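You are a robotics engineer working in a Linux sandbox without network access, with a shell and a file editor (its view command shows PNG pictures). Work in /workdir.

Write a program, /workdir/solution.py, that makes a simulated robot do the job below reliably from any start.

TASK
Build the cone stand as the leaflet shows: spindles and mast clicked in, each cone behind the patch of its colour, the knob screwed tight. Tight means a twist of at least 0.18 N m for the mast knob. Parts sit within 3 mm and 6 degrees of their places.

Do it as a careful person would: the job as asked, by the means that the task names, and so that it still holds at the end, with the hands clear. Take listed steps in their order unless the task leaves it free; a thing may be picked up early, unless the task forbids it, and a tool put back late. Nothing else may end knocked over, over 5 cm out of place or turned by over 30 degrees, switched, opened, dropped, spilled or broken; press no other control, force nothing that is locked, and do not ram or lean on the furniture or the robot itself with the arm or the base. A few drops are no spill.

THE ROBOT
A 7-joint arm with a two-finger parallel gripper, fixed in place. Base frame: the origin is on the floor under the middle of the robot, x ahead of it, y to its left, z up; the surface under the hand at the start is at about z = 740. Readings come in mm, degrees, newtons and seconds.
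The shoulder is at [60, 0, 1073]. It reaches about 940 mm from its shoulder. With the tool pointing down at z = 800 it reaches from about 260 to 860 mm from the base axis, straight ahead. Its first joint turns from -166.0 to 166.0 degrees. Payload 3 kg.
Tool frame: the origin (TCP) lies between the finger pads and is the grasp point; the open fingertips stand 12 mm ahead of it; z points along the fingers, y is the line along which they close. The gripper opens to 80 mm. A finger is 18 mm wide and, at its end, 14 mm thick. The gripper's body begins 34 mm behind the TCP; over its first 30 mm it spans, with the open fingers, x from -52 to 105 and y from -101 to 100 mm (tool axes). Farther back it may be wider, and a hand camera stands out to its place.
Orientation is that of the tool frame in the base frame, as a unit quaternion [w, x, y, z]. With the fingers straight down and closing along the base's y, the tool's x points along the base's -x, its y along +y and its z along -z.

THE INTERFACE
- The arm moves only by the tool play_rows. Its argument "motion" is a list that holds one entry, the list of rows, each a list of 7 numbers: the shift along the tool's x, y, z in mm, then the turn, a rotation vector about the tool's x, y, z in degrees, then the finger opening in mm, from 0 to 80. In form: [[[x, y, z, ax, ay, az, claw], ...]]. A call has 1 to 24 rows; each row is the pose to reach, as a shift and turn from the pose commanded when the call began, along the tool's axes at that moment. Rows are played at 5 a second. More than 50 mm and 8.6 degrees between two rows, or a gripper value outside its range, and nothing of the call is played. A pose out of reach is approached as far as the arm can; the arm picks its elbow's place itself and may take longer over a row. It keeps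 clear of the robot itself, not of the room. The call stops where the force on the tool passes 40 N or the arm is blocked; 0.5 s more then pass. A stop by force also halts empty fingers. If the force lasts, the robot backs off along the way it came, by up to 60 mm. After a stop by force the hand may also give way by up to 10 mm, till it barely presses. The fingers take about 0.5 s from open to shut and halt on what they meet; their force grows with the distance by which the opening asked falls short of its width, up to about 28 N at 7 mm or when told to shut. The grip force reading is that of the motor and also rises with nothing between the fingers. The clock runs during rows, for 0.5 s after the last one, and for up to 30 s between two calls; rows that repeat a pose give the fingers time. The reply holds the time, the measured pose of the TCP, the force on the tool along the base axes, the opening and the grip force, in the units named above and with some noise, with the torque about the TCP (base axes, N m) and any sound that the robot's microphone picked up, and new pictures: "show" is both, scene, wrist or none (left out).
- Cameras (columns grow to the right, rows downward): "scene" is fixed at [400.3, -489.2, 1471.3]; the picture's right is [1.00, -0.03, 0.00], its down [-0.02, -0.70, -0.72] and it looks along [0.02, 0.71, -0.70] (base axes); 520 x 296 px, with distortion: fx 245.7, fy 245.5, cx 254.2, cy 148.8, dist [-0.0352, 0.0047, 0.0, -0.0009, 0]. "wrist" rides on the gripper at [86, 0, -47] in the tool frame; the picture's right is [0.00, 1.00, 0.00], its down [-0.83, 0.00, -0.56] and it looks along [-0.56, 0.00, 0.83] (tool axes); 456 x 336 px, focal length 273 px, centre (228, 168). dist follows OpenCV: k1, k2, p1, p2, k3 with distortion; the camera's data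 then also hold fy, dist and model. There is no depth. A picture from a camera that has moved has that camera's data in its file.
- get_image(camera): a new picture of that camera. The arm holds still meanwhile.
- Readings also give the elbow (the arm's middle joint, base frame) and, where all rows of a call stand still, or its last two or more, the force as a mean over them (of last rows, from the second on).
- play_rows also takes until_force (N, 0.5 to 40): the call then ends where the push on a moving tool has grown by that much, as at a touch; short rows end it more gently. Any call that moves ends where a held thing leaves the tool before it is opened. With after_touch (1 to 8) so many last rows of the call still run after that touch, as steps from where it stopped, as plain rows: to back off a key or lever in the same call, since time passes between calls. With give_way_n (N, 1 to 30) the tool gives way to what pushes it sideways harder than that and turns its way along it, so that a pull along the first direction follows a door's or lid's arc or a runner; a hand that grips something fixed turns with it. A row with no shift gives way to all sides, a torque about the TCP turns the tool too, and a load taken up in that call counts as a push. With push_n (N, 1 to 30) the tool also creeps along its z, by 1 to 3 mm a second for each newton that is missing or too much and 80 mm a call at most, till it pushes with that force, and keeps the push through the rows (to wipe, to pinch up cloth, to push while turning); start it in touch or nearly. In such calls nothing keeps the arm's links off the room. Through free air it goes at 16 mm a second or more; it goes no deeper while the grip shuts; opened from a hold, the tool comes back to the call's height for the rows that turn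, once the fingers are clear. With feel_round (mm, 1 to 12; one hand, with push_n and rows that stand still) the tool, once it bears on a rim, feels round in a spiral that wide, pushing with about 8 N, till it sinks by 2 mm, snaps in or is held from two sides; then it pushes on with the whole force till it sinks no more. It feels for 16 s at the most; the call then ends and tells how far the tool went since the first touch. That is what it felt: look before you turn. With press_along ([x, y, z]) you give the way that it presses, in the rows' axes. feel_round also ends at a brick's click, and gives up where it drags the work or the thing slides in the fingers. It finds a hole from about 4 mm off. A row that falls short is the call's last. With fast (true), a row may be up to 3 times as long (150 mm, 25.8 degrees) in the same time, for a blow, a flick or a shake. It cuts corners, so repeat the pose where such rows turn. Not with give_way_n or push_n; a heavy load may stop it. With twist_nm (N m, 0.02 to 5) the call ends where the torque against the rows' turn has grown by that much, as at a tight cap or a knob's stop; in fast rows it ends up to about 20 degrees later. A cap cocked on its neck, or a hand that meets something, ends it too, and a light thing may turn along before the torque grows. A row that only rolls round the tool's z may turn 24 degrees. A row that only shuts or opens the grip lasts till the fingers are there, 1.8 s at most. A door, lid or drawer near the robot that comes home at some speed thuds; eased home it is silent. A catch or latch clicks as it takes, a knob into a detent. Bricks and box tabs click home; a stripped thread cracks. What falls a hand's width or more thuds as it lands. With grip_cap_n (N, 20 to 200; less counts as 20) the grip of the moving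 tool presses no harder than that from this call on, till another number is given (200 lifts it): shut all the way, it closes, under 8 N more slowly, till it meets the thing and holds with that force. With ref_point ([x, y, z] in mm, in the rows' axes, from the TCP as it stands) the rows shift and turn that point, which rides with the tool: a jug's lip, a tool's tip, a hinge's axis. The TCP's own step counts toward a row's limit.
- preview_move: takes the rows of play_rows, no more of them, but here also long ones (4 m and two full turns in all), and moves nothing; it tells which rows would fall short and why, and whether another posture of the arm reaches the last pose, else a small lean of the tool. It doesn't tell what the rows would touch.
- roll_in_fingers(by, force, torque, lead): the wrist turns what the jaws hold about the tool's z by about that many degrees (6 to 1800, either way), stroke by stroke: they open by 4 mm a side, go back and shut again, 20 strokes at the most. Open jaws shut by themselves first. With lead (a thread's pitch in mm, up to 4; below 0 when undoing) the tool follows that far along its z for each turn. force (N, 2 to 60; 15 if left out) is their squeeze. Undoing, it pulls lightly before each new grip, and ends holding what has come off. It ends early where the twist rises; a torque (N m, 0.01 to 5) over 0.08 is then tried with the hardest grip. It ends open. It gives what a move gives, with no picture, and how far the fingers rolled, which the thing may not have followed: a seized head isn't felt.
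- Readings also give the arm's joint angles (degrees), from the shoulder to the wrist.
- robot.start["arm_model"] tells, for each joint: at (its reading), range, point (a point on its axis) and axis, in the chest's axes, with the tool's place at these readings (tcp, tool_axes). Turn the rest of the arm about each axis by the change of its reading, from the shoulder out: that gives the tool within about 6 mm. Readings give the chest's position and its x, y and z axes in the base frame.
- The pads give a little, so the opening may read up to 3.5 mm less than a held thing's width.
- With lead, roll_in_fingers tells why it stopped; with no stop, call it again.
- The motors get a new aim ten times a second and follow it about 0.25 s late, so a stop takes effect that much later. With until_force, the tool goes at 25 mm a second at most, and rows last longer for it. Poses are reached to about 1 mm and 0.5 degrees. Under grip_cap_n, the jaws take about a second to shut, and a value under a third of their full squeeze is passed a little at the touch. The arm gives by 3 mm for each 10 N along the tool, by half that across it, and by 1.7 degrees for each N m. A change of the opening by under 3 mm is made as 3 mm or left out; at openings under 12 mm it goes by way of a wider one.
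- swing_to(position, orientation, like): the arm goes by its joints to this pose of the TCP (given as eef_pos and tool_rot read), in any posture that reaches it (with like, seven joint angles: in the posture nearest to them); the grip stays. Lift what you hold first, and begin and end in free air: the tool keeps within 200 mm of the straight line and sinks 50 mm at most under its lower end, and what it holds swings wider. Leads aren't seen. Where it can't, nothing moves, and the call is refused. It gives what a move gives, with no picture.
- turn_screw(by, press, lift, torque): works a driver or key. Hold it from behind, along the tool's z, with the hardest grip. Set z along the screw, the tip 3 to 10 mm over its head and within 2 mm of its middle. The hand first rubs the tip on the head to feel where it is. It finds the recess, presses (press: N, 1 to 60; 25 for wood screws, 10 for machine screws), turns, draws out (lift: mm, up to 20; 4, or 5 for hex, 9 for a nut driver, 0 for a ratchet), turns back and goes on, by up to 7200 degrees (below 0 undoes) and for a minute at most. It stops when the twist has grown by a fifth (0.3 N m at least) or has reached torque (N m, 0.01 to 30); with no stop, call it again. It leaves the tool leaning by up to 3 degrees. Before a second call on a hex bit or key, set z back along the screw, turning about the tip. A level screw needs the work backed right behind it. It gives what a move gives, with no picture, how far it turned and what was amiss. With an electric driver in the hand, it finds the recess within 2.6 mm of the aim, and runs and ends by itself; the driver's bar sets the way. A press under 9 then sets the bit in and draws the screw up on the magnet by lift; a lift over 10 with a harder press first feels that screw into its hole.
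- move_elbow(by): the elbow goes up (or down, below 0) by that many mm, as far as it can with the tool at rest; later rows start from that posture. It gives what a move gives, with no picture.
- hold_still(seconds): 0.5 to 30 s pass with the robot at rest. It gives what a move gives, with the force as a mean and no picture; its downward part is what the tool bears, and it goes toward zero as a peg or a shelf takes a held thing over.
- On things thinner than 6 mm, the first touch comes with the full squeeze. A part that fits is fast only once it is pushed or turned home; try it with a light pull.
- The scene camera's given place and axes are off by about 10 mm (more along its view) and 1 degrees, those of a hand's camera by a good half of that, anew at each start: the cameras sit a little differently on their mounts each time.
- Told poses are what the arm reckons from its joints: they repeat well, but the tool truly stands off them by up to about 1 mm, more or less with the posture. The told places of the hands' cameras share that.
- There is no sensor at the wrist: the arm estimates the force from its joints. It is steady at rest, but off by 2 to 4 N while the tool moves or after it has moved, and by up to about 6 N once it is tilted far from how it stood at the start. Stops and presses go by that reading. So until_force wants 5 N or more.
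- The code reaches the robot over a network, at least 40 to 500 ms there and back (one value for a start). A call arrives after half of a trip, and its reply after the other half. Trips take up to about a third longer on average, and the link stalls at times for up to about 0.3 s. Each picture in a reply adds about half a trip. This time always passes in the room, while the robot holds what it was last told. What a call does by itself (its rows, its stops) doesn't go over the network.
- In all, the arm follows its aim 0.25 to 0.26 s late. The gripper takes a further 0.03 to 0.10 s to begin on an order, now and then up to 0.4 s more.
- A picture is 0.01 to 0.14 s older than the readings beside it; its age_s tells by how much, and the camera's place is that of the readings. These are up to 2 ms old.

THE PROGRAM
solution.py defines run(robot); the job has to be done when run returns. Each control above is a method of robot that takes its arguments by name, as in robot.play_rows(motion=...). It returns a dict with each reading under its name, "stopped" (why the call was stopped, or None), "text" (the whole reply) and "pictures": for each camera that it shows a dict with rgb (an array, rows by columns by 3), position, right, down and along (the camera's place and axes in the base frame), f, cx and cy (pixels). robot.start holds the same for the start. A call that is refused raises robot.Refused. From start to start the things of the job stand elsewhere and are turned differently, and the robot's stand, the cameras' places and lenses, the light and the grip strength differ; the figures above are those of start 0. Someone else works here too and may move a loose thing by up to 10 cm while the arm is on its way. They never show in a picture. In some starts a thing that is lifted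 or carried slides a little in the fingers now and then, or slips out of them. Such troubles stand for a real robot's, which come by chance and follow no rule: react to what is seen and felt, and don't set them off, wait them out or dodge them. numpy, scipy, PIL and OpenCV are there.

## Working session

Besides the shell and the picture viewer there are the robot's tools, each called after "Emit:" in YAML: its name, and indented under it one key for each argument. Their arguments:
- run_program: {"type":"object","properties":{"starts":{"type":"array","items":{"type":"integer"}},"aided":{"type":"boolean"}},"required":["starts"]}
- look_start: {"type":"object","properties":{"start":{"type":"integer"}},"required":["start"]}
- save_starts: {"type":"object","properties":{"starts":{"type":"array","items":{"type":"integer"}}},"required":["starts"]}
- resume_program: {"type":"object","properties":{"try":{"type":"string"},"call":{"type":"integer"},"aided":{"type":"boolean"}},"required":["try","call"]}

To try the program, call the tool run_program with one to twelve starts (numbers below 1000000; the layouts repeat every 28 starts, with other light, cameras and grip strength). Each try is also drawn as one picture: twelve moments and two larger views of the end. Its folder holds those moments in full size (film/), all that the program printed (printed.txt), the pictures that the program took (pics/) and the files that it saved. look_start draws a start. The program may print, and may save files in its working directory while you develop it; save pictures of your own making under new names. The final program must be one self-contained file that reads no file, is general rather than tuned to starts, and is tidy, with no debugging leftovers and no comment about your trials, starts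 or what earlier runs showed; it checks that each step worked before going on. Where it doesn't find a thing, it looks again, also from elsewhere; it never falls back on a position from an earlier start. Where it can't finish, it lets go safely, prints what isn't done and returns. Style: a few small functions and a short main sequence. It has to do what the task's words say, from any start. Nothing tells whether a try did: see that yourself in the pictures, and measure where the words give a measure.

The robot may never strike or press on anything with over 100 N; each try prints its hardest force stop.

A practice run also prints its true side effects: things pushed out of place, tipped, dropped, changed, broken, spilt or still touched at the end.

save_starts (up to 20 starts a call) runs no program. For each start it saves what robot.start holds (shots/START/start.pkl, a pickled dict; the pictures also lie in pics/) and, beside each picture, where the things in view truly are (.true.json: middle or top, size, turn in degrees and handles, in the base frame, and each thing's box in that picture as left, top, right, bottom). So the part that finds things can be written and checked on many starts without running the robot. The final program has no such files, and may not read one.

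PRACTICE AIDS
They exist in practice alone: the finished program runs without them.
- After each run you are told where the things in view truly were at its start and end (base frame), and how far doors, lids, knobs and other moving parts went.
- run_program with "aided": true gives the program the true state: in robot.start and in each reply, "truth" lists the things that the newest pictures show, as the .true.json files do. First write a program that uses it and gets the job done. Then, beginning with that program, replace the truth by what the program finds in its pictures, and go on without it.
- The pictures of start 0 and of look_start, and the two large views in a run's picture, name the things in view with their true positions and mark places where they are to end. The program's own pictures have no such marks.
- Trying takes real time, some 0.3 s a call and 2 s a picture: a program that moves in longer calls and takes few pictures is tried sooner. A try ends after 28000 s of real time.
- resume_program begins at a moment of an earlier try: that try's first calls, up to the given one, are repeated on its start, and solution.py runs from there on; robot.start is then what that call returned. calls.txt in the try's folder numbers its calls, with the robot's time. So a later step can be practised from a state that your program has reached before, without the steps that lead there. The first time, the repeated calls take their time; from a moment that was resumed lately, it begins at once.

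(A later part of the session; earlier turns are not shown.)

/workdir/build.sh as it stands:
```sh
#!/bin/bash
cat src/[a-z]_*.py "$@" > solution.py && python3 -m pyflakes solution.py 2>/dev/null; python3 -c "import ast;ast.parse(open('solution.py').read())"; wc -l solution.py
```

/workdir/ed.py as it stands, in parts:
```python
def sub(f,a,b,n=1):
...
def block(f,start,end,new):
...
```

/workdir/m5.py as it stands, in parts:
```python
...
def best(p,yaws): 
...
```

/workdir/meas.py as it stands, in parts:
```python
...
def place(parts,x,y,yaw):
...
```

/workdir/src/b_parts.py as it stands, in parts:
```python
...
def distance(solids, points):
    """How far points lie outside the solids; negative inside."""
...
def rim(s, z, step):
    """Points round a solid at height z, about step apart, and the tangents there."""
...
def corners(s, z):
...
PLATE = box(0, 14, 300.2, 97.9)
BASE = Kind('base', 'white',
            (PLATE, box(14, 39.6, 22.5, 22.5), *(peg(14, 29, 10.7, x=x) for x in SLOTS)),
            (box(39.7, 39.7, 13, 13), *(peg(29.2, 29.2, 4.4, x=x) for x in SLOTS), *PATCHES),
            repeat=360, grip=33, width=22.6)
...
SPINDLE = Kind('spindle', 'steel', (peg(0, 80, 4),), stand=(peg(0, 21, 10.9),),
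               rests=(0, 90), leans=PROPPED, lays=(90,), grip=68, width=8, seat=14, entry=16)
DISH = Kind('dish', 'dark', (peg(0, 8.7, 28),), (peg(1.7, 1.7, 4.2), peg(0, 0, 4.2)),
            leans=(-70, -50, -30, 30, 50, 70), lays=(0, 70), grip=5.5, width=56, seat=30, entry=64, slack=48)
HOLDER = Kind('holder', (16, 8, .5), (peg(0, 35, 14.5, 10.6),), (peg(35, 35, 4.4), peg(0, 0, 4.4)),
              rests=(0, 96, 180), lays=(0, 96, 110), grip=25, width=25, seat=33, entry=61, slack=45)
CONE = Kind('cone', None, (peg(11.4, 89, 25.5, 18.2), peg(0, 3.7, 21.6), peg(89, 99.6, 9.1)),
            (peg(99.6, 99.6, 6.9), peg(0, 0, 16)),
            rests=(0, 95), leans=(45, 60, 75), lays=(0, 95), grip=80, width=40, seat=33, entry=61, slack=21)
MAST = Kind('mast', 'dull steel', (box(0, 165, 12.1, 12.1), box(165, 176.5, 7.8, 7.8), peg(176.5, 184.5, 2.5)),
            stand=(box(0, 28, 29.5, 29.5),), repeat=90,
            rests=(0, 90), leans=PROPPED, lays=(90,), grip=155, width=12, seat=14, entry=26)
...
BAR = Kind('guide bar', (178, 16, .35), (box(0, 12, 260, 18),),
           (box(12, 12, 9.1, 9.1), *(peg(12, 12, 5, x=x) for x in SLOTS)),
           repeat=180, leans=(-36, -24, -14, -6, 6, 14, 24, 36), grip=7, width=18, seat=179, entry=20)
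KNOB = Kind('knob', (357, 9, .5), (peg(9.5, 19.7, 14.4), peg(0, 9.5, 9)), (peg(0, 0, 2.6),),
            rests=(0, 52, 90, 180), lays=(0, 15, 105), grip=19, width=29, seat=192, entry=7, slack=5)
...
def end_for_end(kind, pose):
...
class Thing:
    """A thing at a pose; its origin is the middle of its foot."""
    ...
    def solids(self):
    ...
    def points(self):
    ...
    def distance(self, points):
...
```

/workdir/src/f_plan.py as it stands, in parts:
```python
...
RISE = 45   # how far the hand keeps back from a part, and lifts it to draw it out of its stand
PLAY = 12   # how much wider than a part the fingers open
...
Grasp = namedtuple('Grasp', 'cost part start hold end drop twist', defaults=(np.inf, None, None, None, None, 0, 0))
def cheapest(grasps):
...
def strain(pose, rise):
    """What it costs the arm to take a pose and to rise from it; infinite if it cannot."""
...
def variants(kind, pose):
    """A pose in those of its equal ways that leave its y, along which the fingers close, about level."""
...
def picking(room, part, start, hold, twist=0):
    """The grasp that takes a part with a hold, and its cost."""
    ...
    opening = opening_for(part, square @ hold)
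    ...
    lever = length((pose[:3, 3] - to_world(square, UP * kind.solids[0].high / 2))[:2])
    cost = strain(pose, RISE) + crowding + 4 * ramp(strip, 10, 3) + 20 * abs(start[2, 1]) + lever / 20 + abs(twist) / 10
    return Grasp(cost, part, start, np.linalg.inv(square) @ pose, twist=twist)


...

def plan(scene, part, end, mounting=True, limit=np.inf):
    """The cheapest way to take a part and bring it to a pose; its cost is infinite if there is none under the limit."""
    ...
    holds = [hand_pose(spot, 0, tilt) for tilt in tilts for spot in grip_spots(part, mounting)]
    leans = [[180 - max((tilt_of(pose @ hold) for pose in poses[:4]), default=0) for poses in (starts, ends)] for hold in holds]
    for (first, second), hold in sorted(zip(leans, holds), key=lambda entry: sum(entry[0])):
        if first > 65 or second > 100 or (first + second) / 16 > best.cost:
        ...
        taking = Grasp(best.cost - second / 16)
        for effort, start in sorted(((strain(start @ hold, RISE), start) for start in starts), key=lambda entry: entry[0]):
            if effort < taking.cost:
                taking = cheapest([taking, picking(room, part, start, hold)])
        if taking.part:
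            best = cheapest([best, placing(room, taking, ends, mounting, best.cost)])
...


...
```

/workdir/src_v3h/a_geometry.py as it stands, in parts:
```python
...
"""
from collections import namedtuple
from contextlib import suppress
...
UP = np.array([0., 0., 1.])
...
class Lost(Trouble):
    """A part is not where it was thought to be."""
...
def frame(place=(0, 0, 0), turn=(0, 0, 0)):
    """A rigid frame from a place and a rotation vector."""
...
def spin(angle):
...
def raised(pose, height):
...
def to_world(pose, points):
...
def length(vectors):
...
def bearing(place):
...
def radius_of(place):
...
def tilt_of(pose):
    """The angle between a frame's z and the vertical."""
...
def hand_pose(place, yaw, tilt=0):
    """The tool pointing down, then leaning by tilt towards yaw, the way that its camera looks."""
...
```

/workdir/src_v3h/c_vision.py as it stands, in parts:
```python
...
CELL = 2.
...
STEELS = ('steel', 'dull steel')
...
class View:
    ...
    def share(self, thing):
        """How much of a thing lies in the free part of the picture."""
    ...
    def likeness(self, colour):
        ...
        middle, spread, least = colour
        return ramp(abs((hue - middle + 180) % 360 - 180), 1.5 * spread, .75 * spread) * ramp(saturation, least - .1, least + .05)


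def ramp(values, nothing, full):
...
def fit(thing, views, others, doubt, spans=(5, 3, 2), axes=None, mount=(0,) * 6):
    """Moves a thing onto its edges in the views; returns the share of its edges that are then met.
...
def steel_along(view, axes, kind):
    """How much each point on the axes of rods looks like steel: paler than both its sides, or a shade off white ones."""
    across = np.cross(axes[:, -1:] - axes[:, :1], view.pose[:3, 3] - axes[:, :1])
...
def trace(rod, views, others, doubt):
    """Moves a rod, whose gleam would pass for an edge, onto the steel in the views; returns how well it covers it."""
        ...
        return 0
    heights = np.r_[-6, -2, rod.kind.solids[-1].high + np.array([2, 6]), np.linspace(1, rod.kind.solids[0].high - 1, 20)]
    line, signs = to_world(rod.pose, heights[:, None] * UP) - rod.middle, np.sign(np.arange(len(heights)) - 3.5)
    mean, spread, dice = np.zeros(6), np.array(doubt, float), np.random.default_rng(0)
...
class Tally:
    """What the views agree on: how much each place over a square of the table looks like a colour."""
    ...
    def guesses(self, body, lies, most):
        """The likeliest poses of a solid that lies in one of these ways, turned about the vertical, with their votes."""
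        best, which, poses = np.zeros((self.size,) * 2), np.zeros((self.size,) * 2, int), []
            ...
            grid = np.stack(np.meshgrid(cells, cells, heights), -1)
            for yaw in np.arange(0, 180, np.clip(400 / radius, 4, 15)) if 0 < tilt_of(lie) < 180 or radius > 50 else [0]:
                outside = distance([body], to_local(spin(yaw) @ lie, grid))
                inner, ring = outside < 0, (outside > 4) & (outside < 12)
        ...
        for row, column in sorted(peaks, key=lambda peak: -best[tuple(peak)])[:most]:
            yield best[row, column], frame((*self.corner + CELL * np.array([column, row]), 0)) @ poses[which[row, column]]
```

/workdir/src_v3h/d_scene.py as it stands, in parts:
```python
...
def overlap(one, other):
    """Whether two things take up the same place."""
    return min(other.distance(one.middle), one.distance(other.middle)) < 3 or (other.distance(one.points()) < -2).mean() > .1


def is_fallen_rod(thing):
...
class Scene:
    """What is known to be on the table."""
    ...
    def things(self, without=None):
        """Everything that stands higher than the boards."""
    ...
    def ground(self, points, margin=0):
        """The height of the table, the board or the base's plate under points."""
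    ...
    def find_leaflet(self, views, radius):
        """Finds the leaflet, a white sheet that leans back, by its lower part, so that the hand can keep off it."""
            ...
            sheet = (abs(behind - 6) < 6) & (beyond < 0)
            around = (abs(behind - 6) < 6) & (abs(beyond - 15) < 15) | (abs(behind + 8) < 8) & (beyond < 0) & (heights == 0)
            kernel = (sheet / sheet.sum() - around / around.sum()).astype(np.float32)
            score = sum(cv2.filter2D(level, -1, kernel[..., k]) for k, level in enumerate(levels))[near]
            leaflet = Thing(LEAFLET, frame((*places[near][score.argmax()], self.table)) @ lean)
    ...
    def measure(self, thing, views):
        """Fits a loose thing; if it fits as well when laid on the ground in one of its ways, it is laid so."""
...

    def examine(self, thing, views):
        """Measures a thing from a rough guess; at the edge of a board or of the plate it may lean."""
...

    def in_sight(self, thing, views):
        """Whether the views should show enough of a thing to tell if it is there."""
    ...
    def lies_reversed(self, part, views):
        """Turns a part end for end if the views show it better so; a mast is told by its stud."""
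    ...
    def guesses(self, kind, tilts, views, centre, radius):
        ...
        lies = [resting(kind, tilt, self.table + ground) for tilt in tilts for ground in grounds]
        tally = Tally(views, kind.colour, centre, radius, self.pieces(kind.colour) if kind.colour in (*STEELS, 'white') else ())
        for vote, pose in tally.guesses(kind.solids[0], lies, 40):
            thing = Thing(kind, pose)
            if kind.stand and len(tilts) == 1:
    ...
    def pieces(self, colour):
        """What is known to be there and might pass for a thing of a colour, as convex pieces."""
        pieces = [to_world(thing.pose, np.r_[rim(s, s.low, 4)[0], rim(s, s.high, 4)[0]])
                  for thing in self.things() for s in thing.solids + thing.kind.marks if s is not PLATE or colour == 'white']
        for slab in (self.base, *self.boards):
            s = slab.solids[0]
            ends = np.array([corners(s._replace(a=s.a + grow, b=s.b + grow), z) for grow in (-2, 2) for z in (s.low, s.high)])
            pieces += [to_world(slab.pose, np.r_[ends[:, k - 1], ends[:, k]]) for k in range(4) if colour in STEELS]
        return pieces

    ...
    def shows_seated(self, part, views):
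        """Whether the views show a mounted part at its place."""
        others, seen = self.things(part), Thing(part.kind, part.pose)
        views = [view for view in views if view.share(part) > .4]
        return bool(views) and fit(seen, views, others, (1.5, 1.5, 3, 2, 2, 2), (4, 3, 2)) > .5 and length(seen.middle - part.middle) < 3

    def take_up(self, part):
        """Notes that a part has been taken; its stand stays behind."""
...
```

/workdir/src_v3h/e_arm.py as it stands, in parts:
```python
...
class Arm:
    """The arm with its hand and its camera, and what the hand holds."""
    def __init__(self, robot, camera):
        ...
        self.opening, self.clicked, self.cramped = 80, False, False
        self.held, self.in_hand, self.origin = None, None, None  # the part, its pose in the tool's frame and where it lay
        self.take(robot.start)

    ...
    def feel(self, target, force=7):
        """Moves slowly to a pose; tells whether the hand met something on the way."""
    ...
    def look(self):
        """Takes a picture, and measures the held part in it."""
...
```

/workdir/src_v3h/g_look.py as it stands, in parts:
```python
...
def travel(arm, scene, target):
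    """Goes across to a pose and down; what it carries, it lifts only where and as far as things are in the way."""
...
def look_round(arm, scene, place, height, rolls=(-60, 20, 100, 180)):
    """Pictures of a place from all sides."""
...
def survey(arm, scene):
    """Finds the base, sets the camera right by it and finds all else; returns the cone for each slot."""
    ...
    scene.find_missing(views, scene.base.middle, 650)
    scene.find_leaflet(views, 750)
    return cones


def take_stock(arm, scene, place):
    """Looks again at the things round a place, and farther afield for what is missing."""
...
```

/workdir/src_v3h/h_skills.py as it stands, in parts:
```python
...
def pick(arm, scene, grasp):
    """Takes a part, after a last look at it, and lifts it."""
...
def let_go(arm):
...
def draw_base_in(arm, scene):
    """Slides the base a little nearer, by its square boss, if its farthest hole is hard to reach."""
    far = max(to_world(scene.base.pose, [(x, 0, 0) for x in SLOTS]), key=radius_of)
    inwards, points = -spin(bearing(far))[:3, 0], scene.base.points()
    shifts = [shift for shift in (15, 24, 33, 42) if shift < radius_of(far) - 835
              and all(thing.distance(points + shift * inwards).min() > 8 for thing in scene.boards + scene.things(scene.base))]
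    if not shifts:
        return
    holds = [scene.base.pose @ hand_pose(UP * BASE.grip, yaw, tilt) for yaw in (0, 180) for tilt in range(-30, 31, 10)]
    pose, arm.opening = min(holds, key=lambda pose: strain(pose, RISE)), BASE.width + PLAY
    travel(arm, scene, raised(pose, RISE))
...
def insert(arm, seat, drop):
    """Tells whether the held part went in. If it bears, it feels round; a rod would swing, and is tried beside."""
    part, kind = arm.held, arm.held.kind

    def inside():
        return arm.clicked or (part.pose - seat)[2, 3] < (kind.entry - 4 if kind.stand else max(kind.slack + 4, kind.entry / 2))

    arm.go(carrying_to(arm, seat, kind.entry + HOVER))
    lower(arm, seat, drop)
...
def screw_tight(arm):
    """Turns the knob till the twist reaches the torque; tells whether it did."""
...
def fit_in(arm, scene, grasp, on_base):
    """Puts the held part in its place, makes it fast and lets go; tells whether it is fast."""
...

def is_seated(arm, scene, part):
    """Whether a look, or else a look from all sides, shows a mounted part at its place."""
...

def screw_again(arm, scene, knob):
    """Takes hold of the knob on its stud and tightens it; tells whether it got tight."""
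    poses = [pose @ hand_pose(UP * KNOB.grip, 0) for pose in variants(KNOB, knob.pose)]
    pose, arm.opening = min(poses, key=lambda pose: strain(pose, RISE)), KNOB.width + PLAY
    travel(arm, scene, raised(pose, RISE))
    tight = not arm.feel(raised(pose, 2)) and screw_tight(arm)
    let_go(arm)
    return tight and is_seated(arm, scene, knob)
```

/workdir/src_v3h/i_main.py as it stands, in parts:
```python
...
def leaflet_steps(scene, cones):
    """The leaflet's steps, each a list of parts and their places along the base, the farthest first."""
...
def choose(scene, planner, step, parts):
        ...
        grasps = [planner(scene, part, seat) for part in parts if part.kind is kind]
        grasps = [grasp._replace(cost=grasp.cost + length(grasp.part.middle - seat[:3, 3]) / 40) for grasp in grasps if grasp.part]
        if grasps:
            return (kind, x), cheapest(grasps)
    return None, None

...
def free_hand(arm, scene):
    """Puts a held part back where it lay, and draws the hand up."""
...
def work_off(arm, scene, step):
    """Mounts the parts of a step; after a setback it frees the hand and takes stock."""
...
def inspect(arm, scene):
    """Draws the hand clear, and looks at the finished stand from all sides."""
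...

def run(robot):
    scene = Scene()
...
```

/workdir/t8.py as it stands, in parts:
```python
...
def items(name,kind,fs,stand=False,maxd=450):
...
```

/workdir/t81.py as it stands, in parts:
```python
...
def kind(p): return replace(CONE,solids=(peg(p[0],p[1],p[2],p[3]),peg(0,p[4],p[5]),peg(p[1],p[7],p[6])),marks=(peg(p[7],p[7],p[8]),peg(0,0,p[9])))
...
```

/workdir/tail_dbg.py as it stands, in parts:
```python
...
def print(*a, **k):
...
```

```bash
cd /workdir && python3 - <<'E'
from ed import *
# ---- vision
sub('c_vision.py',"""        return ramp(abs((hue - middle + 180) % 360 - 180), 1.5 * spread, .75 * spread) * ramp(saturation, least - .1, least + .05)
""","""        off = abs((hue - middle + 180) % 360 - 180)
        return ramp(off, 1.5 * spread, .75 * spread) * ramp(saturation, least - .1, least + .05)
""")
sub('c_vision.py','''"""How much each point on the axes of rods looks like steel: paler than both its sides, or a shade off white ones."""''',
 '''"""How much each point on the axes of rods looks like steel: paler than its sides, or a shade off white ones."""''')
sub('c_vision.py',"""    heights = np.r_[-6, -2, rod.kind.solids[-1].high + np.array([2, 6]), np.linspace(1, rod.kind.solids[0].high - 1, 20)]
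""","""    top = rod.kind.solids[0].high
    heights = np.r_[-6, -2, top + 2, top + 6, np.linspace(1, top - 1, 20)]  # beyond its ends, then along it
""") if False else None
sub('c_vision.py',"""    heights = np.r_[-6, -2, rod.kind.solids[-1].high + np.array([2, 6]), np.linspace(1, rod.kind.solids[0].high - 1, 20)]
""","""    body, top = rod.kind.solids[0].high, rod.kind.solids[-1].high
    heights = np.r_[-6, -2, top + 2, top + 6, np.linspace(1, body - 1, 20)]  # beyond its ends, then along it
""")
sub('c_vision.py','''"""The likeliest poses of a solid that lies in one of these ways, turned about the vertical, with their votes."""''',
 '''"""The likeliest poses of a solid that lies in one of these ways, at any yaw, with their votes."""''')
sub('c_vision.py',"""            for yaw in np.arange(0, 180, np.clip(400 / radius, 4, 15)) if 0 < tilt_of(lie) < 180 or radius > 50 else [0]:
""","""            step = np.clip(400 / radius, 4, 15) if 0 < tilt_of(lie) < 180 or radius > 50 else 180
            for yaw in np.arange(0, 180, step):
""")
sub('c_vision.py',"""            yield best[row, column], frame((*self.corner + CELL * np.array([column, row]), 0)) @ poses[which[row, column]]
""","""            place = self.corner + CELL * np.array([column, row])
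            yield best[row, column], frame((*place, 0)) @ poses[which[row, column]]
""")
# ---- scene
sub('d_scene.py',"""    return min(other.distance(one.middle), one.distance(other.middle)) < 3 or (other.distance(one.points()) < -2).mean() > .1
""","""    sunk = (other.distance(one.points()) < -2).mean()
    return sunk > .1 or min(other.distance(one.middle), one.distance(other.middle)) < 3
""")
sub('d_scene.py',"""            around = (abs(behind - 6) < 6) & (abs(beyond - 15) < 15) | (abs(behind + 8) < 8) & (beyond < 0) & (heights == 0)
""","""            around = (abs(behind - 6) < 6) & (abs(beyond - 15) < 15)
            around |= (abs(behind + 8) < 8) & (beyond < 0) & (heights == 0)
""")
block('d_scene.py',"    def examine(self, thing, views):","    def in_sight(",'''    def alternatives(self, thing, guess, views):
        """The poses from which to measure a roughly fitted thing, as the fit may have missed the way that it lies."""
        poses = [thing.pose]
        if thing.kind is DISH and tilt_of(guess) < 20 and np.ptp(self.ground(thing.points())) > 0:
            middle = np.r_[thing.middle[:2], self.ground(thing.points()).max() + 4]
            return poses + [frame(middle, 15 * spin(yaw)[:3, 0]) @ frame(-4.4 * UP) for yaw in range(0, 360, 45)]
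        if thing.kind is MAST and is_fallen_rod(thing):
            ways = product((thing.pose, end_for_end(MAST, thing.pose)), (-12, 0, 12), (0, 30, 60))
            return [raised(way, -4) @ frame(slide * UP, turn * UP) for way, slide, turn in ways]
        if thing.kind is MAST:
            return [thing.pose @ spin(turn) for turn in (0, 30, 60)]
        if is_fallen_rod(thing):
            return poses + [guess]
        if tilt_of(thing.pose) > 20:
            fit(thing, views, self.things(thing), (12, 12, 5, 8, 8, 10), (thing.kind.width // 2, 10, 7, 5))
            return poses + [thing.pose]
        return poses

    def examine(self, thing, views):
        """Measures a thing from a rough guess; returns how well the views then show it."""
        guess, results = thing.pose, []
        if not is_fallen_rod(thing):
            fit(thing, views, self.things(thing), (8, 8, 4, 0, 0, 15), (10, 7, 5))
        elif trace(thing, views, self.things(thing), (8, 8, 5, 7, 7, 7)) < .3:
            return 0
        for thing.pose in self.alternatives(thing, guess, views):
            if thing.kind is MAST and not thing.in_stand:
                fit(thing, views, self.things(thing), (8, 8, 4, 4, 4, 4), (10, 7, 5))
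            results.append((self.measure(thing, views), thing.pose))
        quality, thing.pose = max(results, key=lambda result: result[0])
        if thing.kind is MAST and is_fallen_rod(thing) and quality > .5 and self.lies_reversed(thing, views):
            return self.measure(thing, views)
        return quality

''')
sub('d_scene.py',"""        tally = Tally(views, kind.colour, centre, radius, self.pieces(kind.colour) if kind.colour in (*STEELS, 'white') else ())
        for vote, pose in tally.guesses(kind.solids[0], lies, 40):
""","""        known = self.pieces(kind.colour) if kind.colour in (*STEELS, 'white') else ()
        for vote, pose in Tally(views, kind.colour, centre, radius, known).guesses(kind.solids[0], lies, 40):
""")
sub('d_scene.py',"""        pieces = [to_world(thing.pose, np.r_[rim(s, s.low, 4)[0], rim(s, s.high, 4)[0]])
                  for thing in self.things() for s in thing.solids + thing.kind.marks if s is not PLATE or colour == 'white']
        for slab in (self.base, *self.boards):
            s = slab.solids[0]
            ends = np.array([corners(s._replace(a=s.a + grow, b=s.b + grow), z) for grow in (-2, 2) for z in (s.low, s.high)])
            pieces += [to_world(slab.pose, np.r_[ends[:, k - 1], ends[:, k]]) for k in range(4) if colour in STEELS]
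""","""        pieces = [to_world(thing.pose, np.r_[rim(s, s.low, 4)[0], rim(s, s.high, 4)[0]]) for thing in self.things()
                  for s in thing.solids + thing.kind.marks if s is not PLATE or colour == 'white']
        for slab in (self.base, *self.boards) if colour in STEELS else ():
            s = slab.solids[0]
            ends = np.array([corners(s._replace(a=s.a + grow, b=s.b + grow), z)
                             for grow in (-2, 2) for z in (s.low, s.high)])
            pieces += [to_world(slab.pose, np.r_[ends[:, k - 1], ends[:, k]]) for k in range(4)]
""")
sub('d_scene.py',"""        others, seen = self.things(part), Thing(part.kind, part.pose)
        views = [view for view in views if view.share(part) > .4]
        return bool(views) and fit(seen, views, others, (1.5, 1.5, 3, 2, 2, 2), (4, 3, 2)) > .5 and length(seen.middle - part.middle) < 3
""","""        others, seen = self.things(part), Thing(part.kind, part.pose)
        views = [view for view in views if view.share(part) > .4]
        quality = fit(seen, views, others, (1.5, 1.5, 3, 2, 2, 2), (4, 3, 2)) if views else 0
        return quality > .5 and length(seen.middle - part.middle) < 3
""")
# ---- arm
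sub('e_arm.py',"""        self.held, self.in_hand, self.origin = None, None, None  # the part, its pose in the tool's frame and where it lay
""","""        self.held, self.in_hand, self.origin = None, None, None  # a part, its pose in the tool's frame, where it lay
""")
# ---- plan
sub('f_plan.py',"""    cost = strain(pose, RISE) + crowding + 4 * ramp(strip, 10, 3) + 20 * abs(start[2, 1]) + lever / 20 + abs(twist) / 10
    return Grasp(cost, part, start, np.linalg.inv(square) @ pose, twist=twist)
""","""    weakness = 4 * ramp(strip, 10, 3) + 20 * abs(start[2, 1]) + lever / 20 + abs(twist) / 10
    return Grasp(strain(pose, RISE) + crowding + weakness, part, start, np.linalg.inv(square) @ pose, twist=twist)
""")
sub('f_plan.py',"""    leans = [[180 - max((tilt_of(pose @ hold) for pose in poses[:4]), default=0) for poses in (starts, ends)] for hold in holds]
""","""    leans = [(least_lean(starts, hold), least_lean(ends, hold)) for hold in holds]
""")
sub('f_plan.py',"""def plan(scene, part, end,""",'''def least_lean(poses, hold):
    """How far the tool has to lean from pointing down, to have a hold on a part at one of its equal poses."""
    return 180 - max((tilt_of(pose @ hold) for pose in poses[:4]), default=0)


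def plan(scene, part, end,''')
sub('f_plan.py',"""        for effort, start in sorted(((strain(start @ hold, RISE), start) for start in starts), key=lambda entry: entry[0]):
            if effort < taking.cost:
                taking = cheapest([taking, picking(room, part, start, hold)])
""","""        efforts = [strain(start @ hold, RISE) for start in starts]
        for k in np.argsort(efforts, kind='stable'):
            if efforts[k] < taking.cost:
                taking = cheapest([taking, picking(room, part, starts[k], hold)])
""")
# ---- skills
sub('h_skills.py',"""    inwards, points = -spin(bearing(far))[:3, 0], scene.base.points()
    shifts = [shift for shift in (15, 24, 33, 42) if shift < radius_of(far) - 835
              and all(thing.distance(points + shift * inwards).min() > 8 for thing in scene.boards + scene.things(scene.base))]
    if not shifts:
        return
    holds = [scene.base.pose @ hand_pose(UP * BASE.grip, yaw, tilt) for yaw in (0, 180) for tilt in range(-30, 31, 10)]
""","""    inwards, points, others = -spin(bearing(far))[:3, 0], scene.base.points(), scene.boards + scene.things(scene.base)
    shifts = [shift for shift in (15, 24, 33, 42) if shift < radius_of(far) - 835
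              and all(thing.distance(points + shift * inwards).min() > 8 for thing in others)]
    if not shifts:
        return
    holds = [scene.base.pose @ hand_pose(UP * BASE.grip, yaw, tilt) for yaw in (0, 180) for tilt in range(-30, 31, 10)]
""")
sub('h_skills.py',"""    part, kind = arm.held, arm.held.kind

    def inside():
        return arm.clicked or (part.pose - seat)[2, 3] < (kind.entry - 4 if kind.stand else max(kind.slack + 4, kind.entry / 2))
""","""    part, kind = arm.held, arm.held.kind
    mouth = kind.entry - 4 if kind.stand else max(kind.slack + 4, kind.entry / 2)

    def inside():
        return arm.clicked or (part.pose - seat)[2, 3] < mouth
""")
block('h_skills.py',"def is_seated(arm, scene, part):",None,'''def screw_again(arm, scene, knob):
    """Takes hold of the knob on its stud and tightens it; tells whether it got tight."""
    poses = [pose @ hand_pose(UP * KNOB.grip, 0) for pose in variants(KNOB, knob.pose)]
    pose, arm.opening = min(poses, key=lambda pose: strain(pose, RISE)), KNOB.width + PLAY
    travel(arm, scene, raised(pose, RISE))
    tight = not arm.feel(raised(pose, 2)) and screw_tight(arm)
    let_go(arm)
    return tight and is_seated(arm, scene, knob)


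def is_seated(arm, scene, part):
    """Whether a look, or else a look from all sides, shows a mounted part at its place."""
    return (scene.shows_seated(part, [arm.look()])
            or scene.shows_seated(part, look_round(arm, scene, part.middle, 1010)))


def is_home(arm, scene, part, fast):
    """Whether a part that has been let go shows at its place, and is fast or can be made so."""
    make_fast = screw_again if part.kind is KNOB else press_top
    for _ in range(3):
        with suppress(Trouble):
            return is_seated(arm, scene, part) and (fast or make_fast(arm, scene, part))
    return False


def mount(arm, scene, grasp):
    """Takes a part, puts it in its place on the base, makes it fast and checks it."""
    part, on_base = grasp.part, np.linalg.inv(scene.base.pose) @ grasp.end
    pick(arm, scene, grasp)
    try:
        fast = fit_in(arm, scene, grasp, on_base)
    except Lost:
        if length((part.pose - scene.base.pose @ on_base)[:2, 3]) > 15:
            raise
        fast = part.kind is not KNOB and (arm.clicked or not part.kind.stand)
    scene.mounted.append((part, on_base))
    with suppress(Trouble):
        let_go(arm)
    if not is_home(arm, scene, part, fast):
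        raise Lost(part)
''')
E
cat tail_drop.py cfg.py; grep -n "choose\|steps" mock.py mock2.py t24.py
```

```text
# ---- test rig: lets parts fall on purpose
_hover = hover
def hover(arm, scene, grasp, on_base):
    name = arm.held.kind.name
    if DROPS.get(name, 0) > 0 and not getattr(arm.held, 'again', False) and G['rng'].random() < DROPS[name] and G['drops'].get(name, 0) < MOST.get(name, 1):
        G['drops'][name] = G['drops'].get(name, 0) + 1
        G['share'] = max(0, G['rng'].uniform(-.3, 1))
    try: return _hover(arm, scene, grasp, on_base)
    finally: G.pop('share', None)
_go = Arm.go
def go(self, target):
    if 'share' in G and self.held and length((target - self.pose)[:2, 3]) > 40:
        poses = way(self.pose, target, 26); k = int(G.pop('share') * len(poses))
        while k > 20: self.play(poses[:20]); poses = poses[20:]; k -= 20
        poses = (poses + poses[-1:] * 3)[:k + 2]; part, self.held = self.held, None
        rows = [[*map(float, row(self.pose, p)), 0. if i < k else min(80., part.kind.width + 25.)] for i, p in enumerate(poses)]
        self.take(self.robot.play_rows(motion=[rows])); ev('  FORCED DROP', self.pose[:3, 3])
        self.held = part; self.open(0)
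    _go(self, target)
Arm.go = go
_work_off = work_off
def work_off(arm, scene, step):
    step[:] = [e for e in step if e[1] not in G.setdefault('dead', set()) or e[1] == 0]
    if not step: return
    try: _work_off(arm, scene, step)
    except Trouble as t:
        print('GAVE UP', [(k.name, x) for k, x in step]); G['dead'] |= {x for _, x in step}; scene.missing.clear()
        with suppress(Trouble): free_hand(arm, scene)
        if 0 in G['dead']: raise
DROPS = {'spindle': .3, 'dish': .12, 'holder': .2, 'cone': .25, 'mast': .6, 'guide bar': .3, 'knob': .4}
MOST = {}
RETRIES = 8
mock2.py:4:_c=off.choose
mock2.py:5:def choose(scene,planner,step,parts):
mock2.py:9:off.choose=choose
```

```bash
cd /workdir && python3 - <<'E'
from ed import *
sub('i_main.py',"""        grasps = [grasp._replace(cost=grasp.cost + length(grasp.part.middle - seat[:3, 3]) / 40) for grasp in grasps if grasp.part]
        if grasps:
            return (kind, x), cheapest(grasps)
""","""        grasps = [grasp for grasp in grasps if grasp.part]
        if grasps:
            return (kind, x), min(grasps, key=lambda grasp: grasp.cost + length(grasp.part.middle - seat[:3, 3]) / 40)
""")
block('i_main.py',"def run(robot):",None,'''def undone(scene):
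    """Names the parts that are not in their places."""
    wanted = Counter([kind.name for kind in 4 * (SPINDLE, DISH, HOLDER, CONE) + (MAST, BAR, KNOB)])
    left = wanted - Counter(part.kind.name for part, _ in scene.mounted)
    return ', '.join(f'{count} x {name}' for name, count in left.items()) or 'the last check'


def run(robot):
    scene = Scene()
    arm = Arm(robot, scene.camera)
    try:
        cones = survey(arm, scene)
        draw_base_in(arm, scene)
        for step in leaflet_steps(scene, cones):
            work_off(arm, scene, step)
        inspect(arm, scene)
        print('The cone stand is built.')
    except (Trouble, robot.Refused) as trouble:
        print(f'Stopped: {trouble}. Not done: {undone(scene)}.')
        with suppress(Trouble, robot.Refused):
            free_hand(arm, scene)
''')
sub('a_geometry.py',"from collections import namedtuple","from collections import Counter, namedtuple")
sub('g_look.py',"""    scene.find_leaflet(views, 750)
    return cones
""","""    scene.find_leaflet(views, 750)
    if scene.missing:
        take_stock(arm, scene, scene.base.middle)
    return cones
""")
E
awk 'length>120 {print FILENAME": "FNR": "length}' src/*.py; ./build.sh; cat t24.py; cat mock.py | head -60
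```

```text
src/f_plan.py: 104: 121
src/f_plan.py: 272: 121
1800 solution.py
from off import *
# survey regression: t24.py run...
for run in sys.argv[1:]:
    F=frames(run); L=raw(run); n=sum(d['tag']=='survey' for d in L); k=next(i for i,v in enumerate(F) if len(v.things)>5); ref=F[k]
    V=F[k-20:k-4]
    for v in V: v.camera=ref.camera
    sc=scene_at(ref); sc.fixed=[]; t0=time.time()
    parts=[t for t in ref.things if t.kind.name in KINDS]
    sc.missing=[t.kind if t.kind.name=='cone' else KINDS[t.kind.name] for t in parts]
    sc.missing=[replace(CONE,colour=k.colour) if k.name=='cone' else k for k in sc.missing]
    sc.find_missing(V,sc.base.middle,650)
    d=[min(length(t.middle-p.middle) for p in parts if p.kind.name==t.kind.name) for t in sc.loose]
    print(run,len(parts),'missing',[k.name for k in sc.missing],'max diff',round(max(d),1),round(time.time()-t0),'s')
from off import *
import off
class R:
    class Refused(Exception): pass
    def __init__(s,sc):
        s.T=hand_pose((450,200,1000),0); s.gap=80; s.sc=sc; s.n=0; s.t=0; s.start=s.rep(); s.hold=None
    def rep(s,**k):
        q=np.roll(Rotation.from_matrix(s.T[:3,:3]).as_quat(),1)
        return dict(dict(eef_pos=s.T[:3,3].round(1),tool_rot=q.round(3),finger_gap=s.gap,stopped=None,wrist_force=[0,0,0],t=s.t,pictures={'wrist':dict(rgb=np.zeros((336,456,3),np.uint8),position=to_world(s.T,(86,0,-48)),right=s.T[:3,1],down=s.T[:3,:3]@[-.827,0,-.562],along=s.T[:3,:3]@[-.562,0,.827],f=273,cx=228,cy=168)},**{'joint angles':[0]*7}),**k)
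    def play_rows(s,motion,**k):
        rows=motion[0]; assert 1<=len(rows)<=24; s.n+=1; prev=s.T; T0=s.T
        for r in rows:
            T=T0@frame(r[:3],r[3:6]); d=row(prev,T); assert length(d[:3])<=50 and length(d[3:])<=8.6,d; prev=T
            if stretch(T)>718: print('stretch',stretch(T))
        s.T=T; s.t+=len(rows)*.2+.7; g=rows[-1][6]
        if g==0 and s.gap>0 and s.hold is None:
            near=[p for p in s.sc.loose if p.distance(s.T[None,:3,3])[0]<8]; s.hold=near[0].kind.width if near else 0
        if g>0: s.hold=None
        s.gap=g if g else s.hold
        return s.rep(heard='snap') if k.get('push_n',0)>=20 else s.rep()
    def roll_in_fingers(s,**k): s.gap=37; s.hold=None; return s.rep(stopped='torque')
for n in sys.argv[1:]:
    sc=scene_of(n); off.fit=lambda *a,**k:.9; off.take_stock=lambda *a:0; off.Scene=lambda:sc
    def survey(arm,scene):
        sweep(arm,scene); look_round(arm,scene,scene.base.middle,1025); return sc.cones
    off.survey=survey; r=R(sc); t0=time.time(); run(r); print(n,r.n,'calls',round(r.t),'s sim',round(time.time()-t0),'s cpu')
```

```bash
cd /workdir && export OMP_NUM_THREADS=1 && sed -n '104p;272p' src/f_plan.py && python3 - <<'E'
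from ed import *
sub('f_plan.py',"""    return Grasp(strain(pose, RISE) + crowding + weakness, part, start, np.linalg.inv(square) @ pose, twist=twist)
""","""    return Grasp(strain(pose, RISE) + crowding + weakness, part, start, np.linalg.inv(square) @ pose, twist=twist)
""")
E
(timeout 570 python3 mock2.py 0 8 14 16 22 > o0.txt 2>&1 & timeout 570 python3 t24.py 019_start17 025_start61 025_start78 025_start56 > o1.txt 2>&1; wait; grep -v "^   plan " o0.txt | tail -40; cat o1.txt)
```

```text
    """The tool's pose for a hold with the fingertips kept off the ground, and the strip of the part between the pads."""
    """The first and last pose of the shut fingers that slide a part to where it can be taken; None if there are none."""
   plan_detour guide bar 1 0 10.6 0 3 s
The cone stand is built.
0 400 calls 816 s sim 23 s cpubash: 12539 Killed                     timeout 570 python3 t24.py 019_start17 025_start61 025_start78 025_start56 > o1.txt 2>&1
```

```bash
cd /workdir && export OMP_NUM_THREADS=1 && python3 - <<'E'
from ed import *
sub('f_plan.py',"The tool's pose for a hold with the fingertips kept off the ground, and the strip of the part between the pads.","The tool's pose for a hold, with the fingertips off the ground, and the strip of the part between the pads.")
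sub('f_plan.py',"The first and last pose of the shut fingers that slide a part to where it can be taken; None if there are none.","The first and last pose of the shut fingers that slide a part to where it can be taken, or None.")
E
tail -5 o0.txt; free -m; ls -la runs/019_start17/log.pkl runs/025_start61/log.pkl; ps aux --sort=-rss | head -4 | cut -c1-150; timeout 500 python3 mock2.py 8 14 16 22 2>&1 | grep -v "^   plan "
```

```text
   plan guide bar 1 0 1.3 0 0 s
   plan knob 1 0 0.1 0 0 s
The cone stand is built.
0 400 calls 816 s sim 23 s cpu
   plan spindle 4 None None None 417 s
               total        used        free      shared  buff/cache   available
Mem:            3984         291        3757          13         119        3693
Swap:              0           0           0
-rw-r--r-- 1 agent agent  40874510 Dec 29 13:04 runs/019_start17/log.pkl
-rw-r--r-- 1 agent agent 146378142 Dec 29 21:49 runs/025_start61/log.pkl
USER       PID %CPU %MEM    VSZ   RSS TTY      STAT START   TIME COMMAND
root         1  0.4  0.3  66620 14556 ?        S<Ll Dec29   5:34 /process_api --firecracker-init --addr 0.0.0.0:2024 --max-ws-buffer-size 32768 --bloc
agent    12566  0.0  0.1   7112  4240 ?        R    01:04   0:00 ps aux --sort=-rss
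   plan_detour guide bar 1 0 16.8 0 3 s
The cone stand is built.
8 415 calls 851 s sim 21 s cpu
   plan_detour spindle 4 118 116.1 0 197 s
   plan_detour spindle 4 118 100.8 90 158 s
Setback: the spindle is not where it was.
```

```bash
cd /workdir && export OMP_NUM_THREADS=1 && (for n in 14 16 22 25; do timeout 200 python3 mock2.py $n 2>&1 | grep -v "^   plan "; done > o0.txt & (timeout 500 python3 t24.py 019_start17;  for n in 17 20; do timeout 200 python3 mock2.py $n 2>&1 | grep -v "^   plan "; done) > o1.txt 2>&1; wait; cat o0.txt o1.txt)
```

```text
   plan_detour guide bar 1 0 16.4 0 2 s
The cone stand is built.
14 427 calls 853 s sim 26 s cpu
The cone stand is built.
16 435 calls 870 s sim 21 s cpu
   plan_detour guide bar 1 0 14.9 0 3 s
The cone stand is built.
22 433 calls 893 s sim 28 s cpu
The cone stand is built.
25 405 calls 812 s sim 23 s cpu
019_start17 19 missing [] max diff 0.2 17 s
   plan_detour guide bar 1 0 12.0 0 3 s
The cone stand is built.
17 415 calls 852 s sim 27 s cpu
The cone stand is built.
20 402 calls 814 s sim 21 s cpu
```

```bash
cd /workdir && ls runs | grep -E '^(015|017|019)' | tr '\n' ' '; ./build.sh tail_dbg.py; cp -r src src_v4a
```

```text
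015_start10 015_start2 015_start3 015_start5 015_start6 015_start9 017_start1 017_start14 017_start16 017_start2 017_start20 017_start7 017_start8 017_start9 019_start14 019_start17 019_start18 019_start19 019_start21 019_start22 019_start23 019_start24 019_start25 019_start26 019_start4 019_start7 1896 solution.py
```

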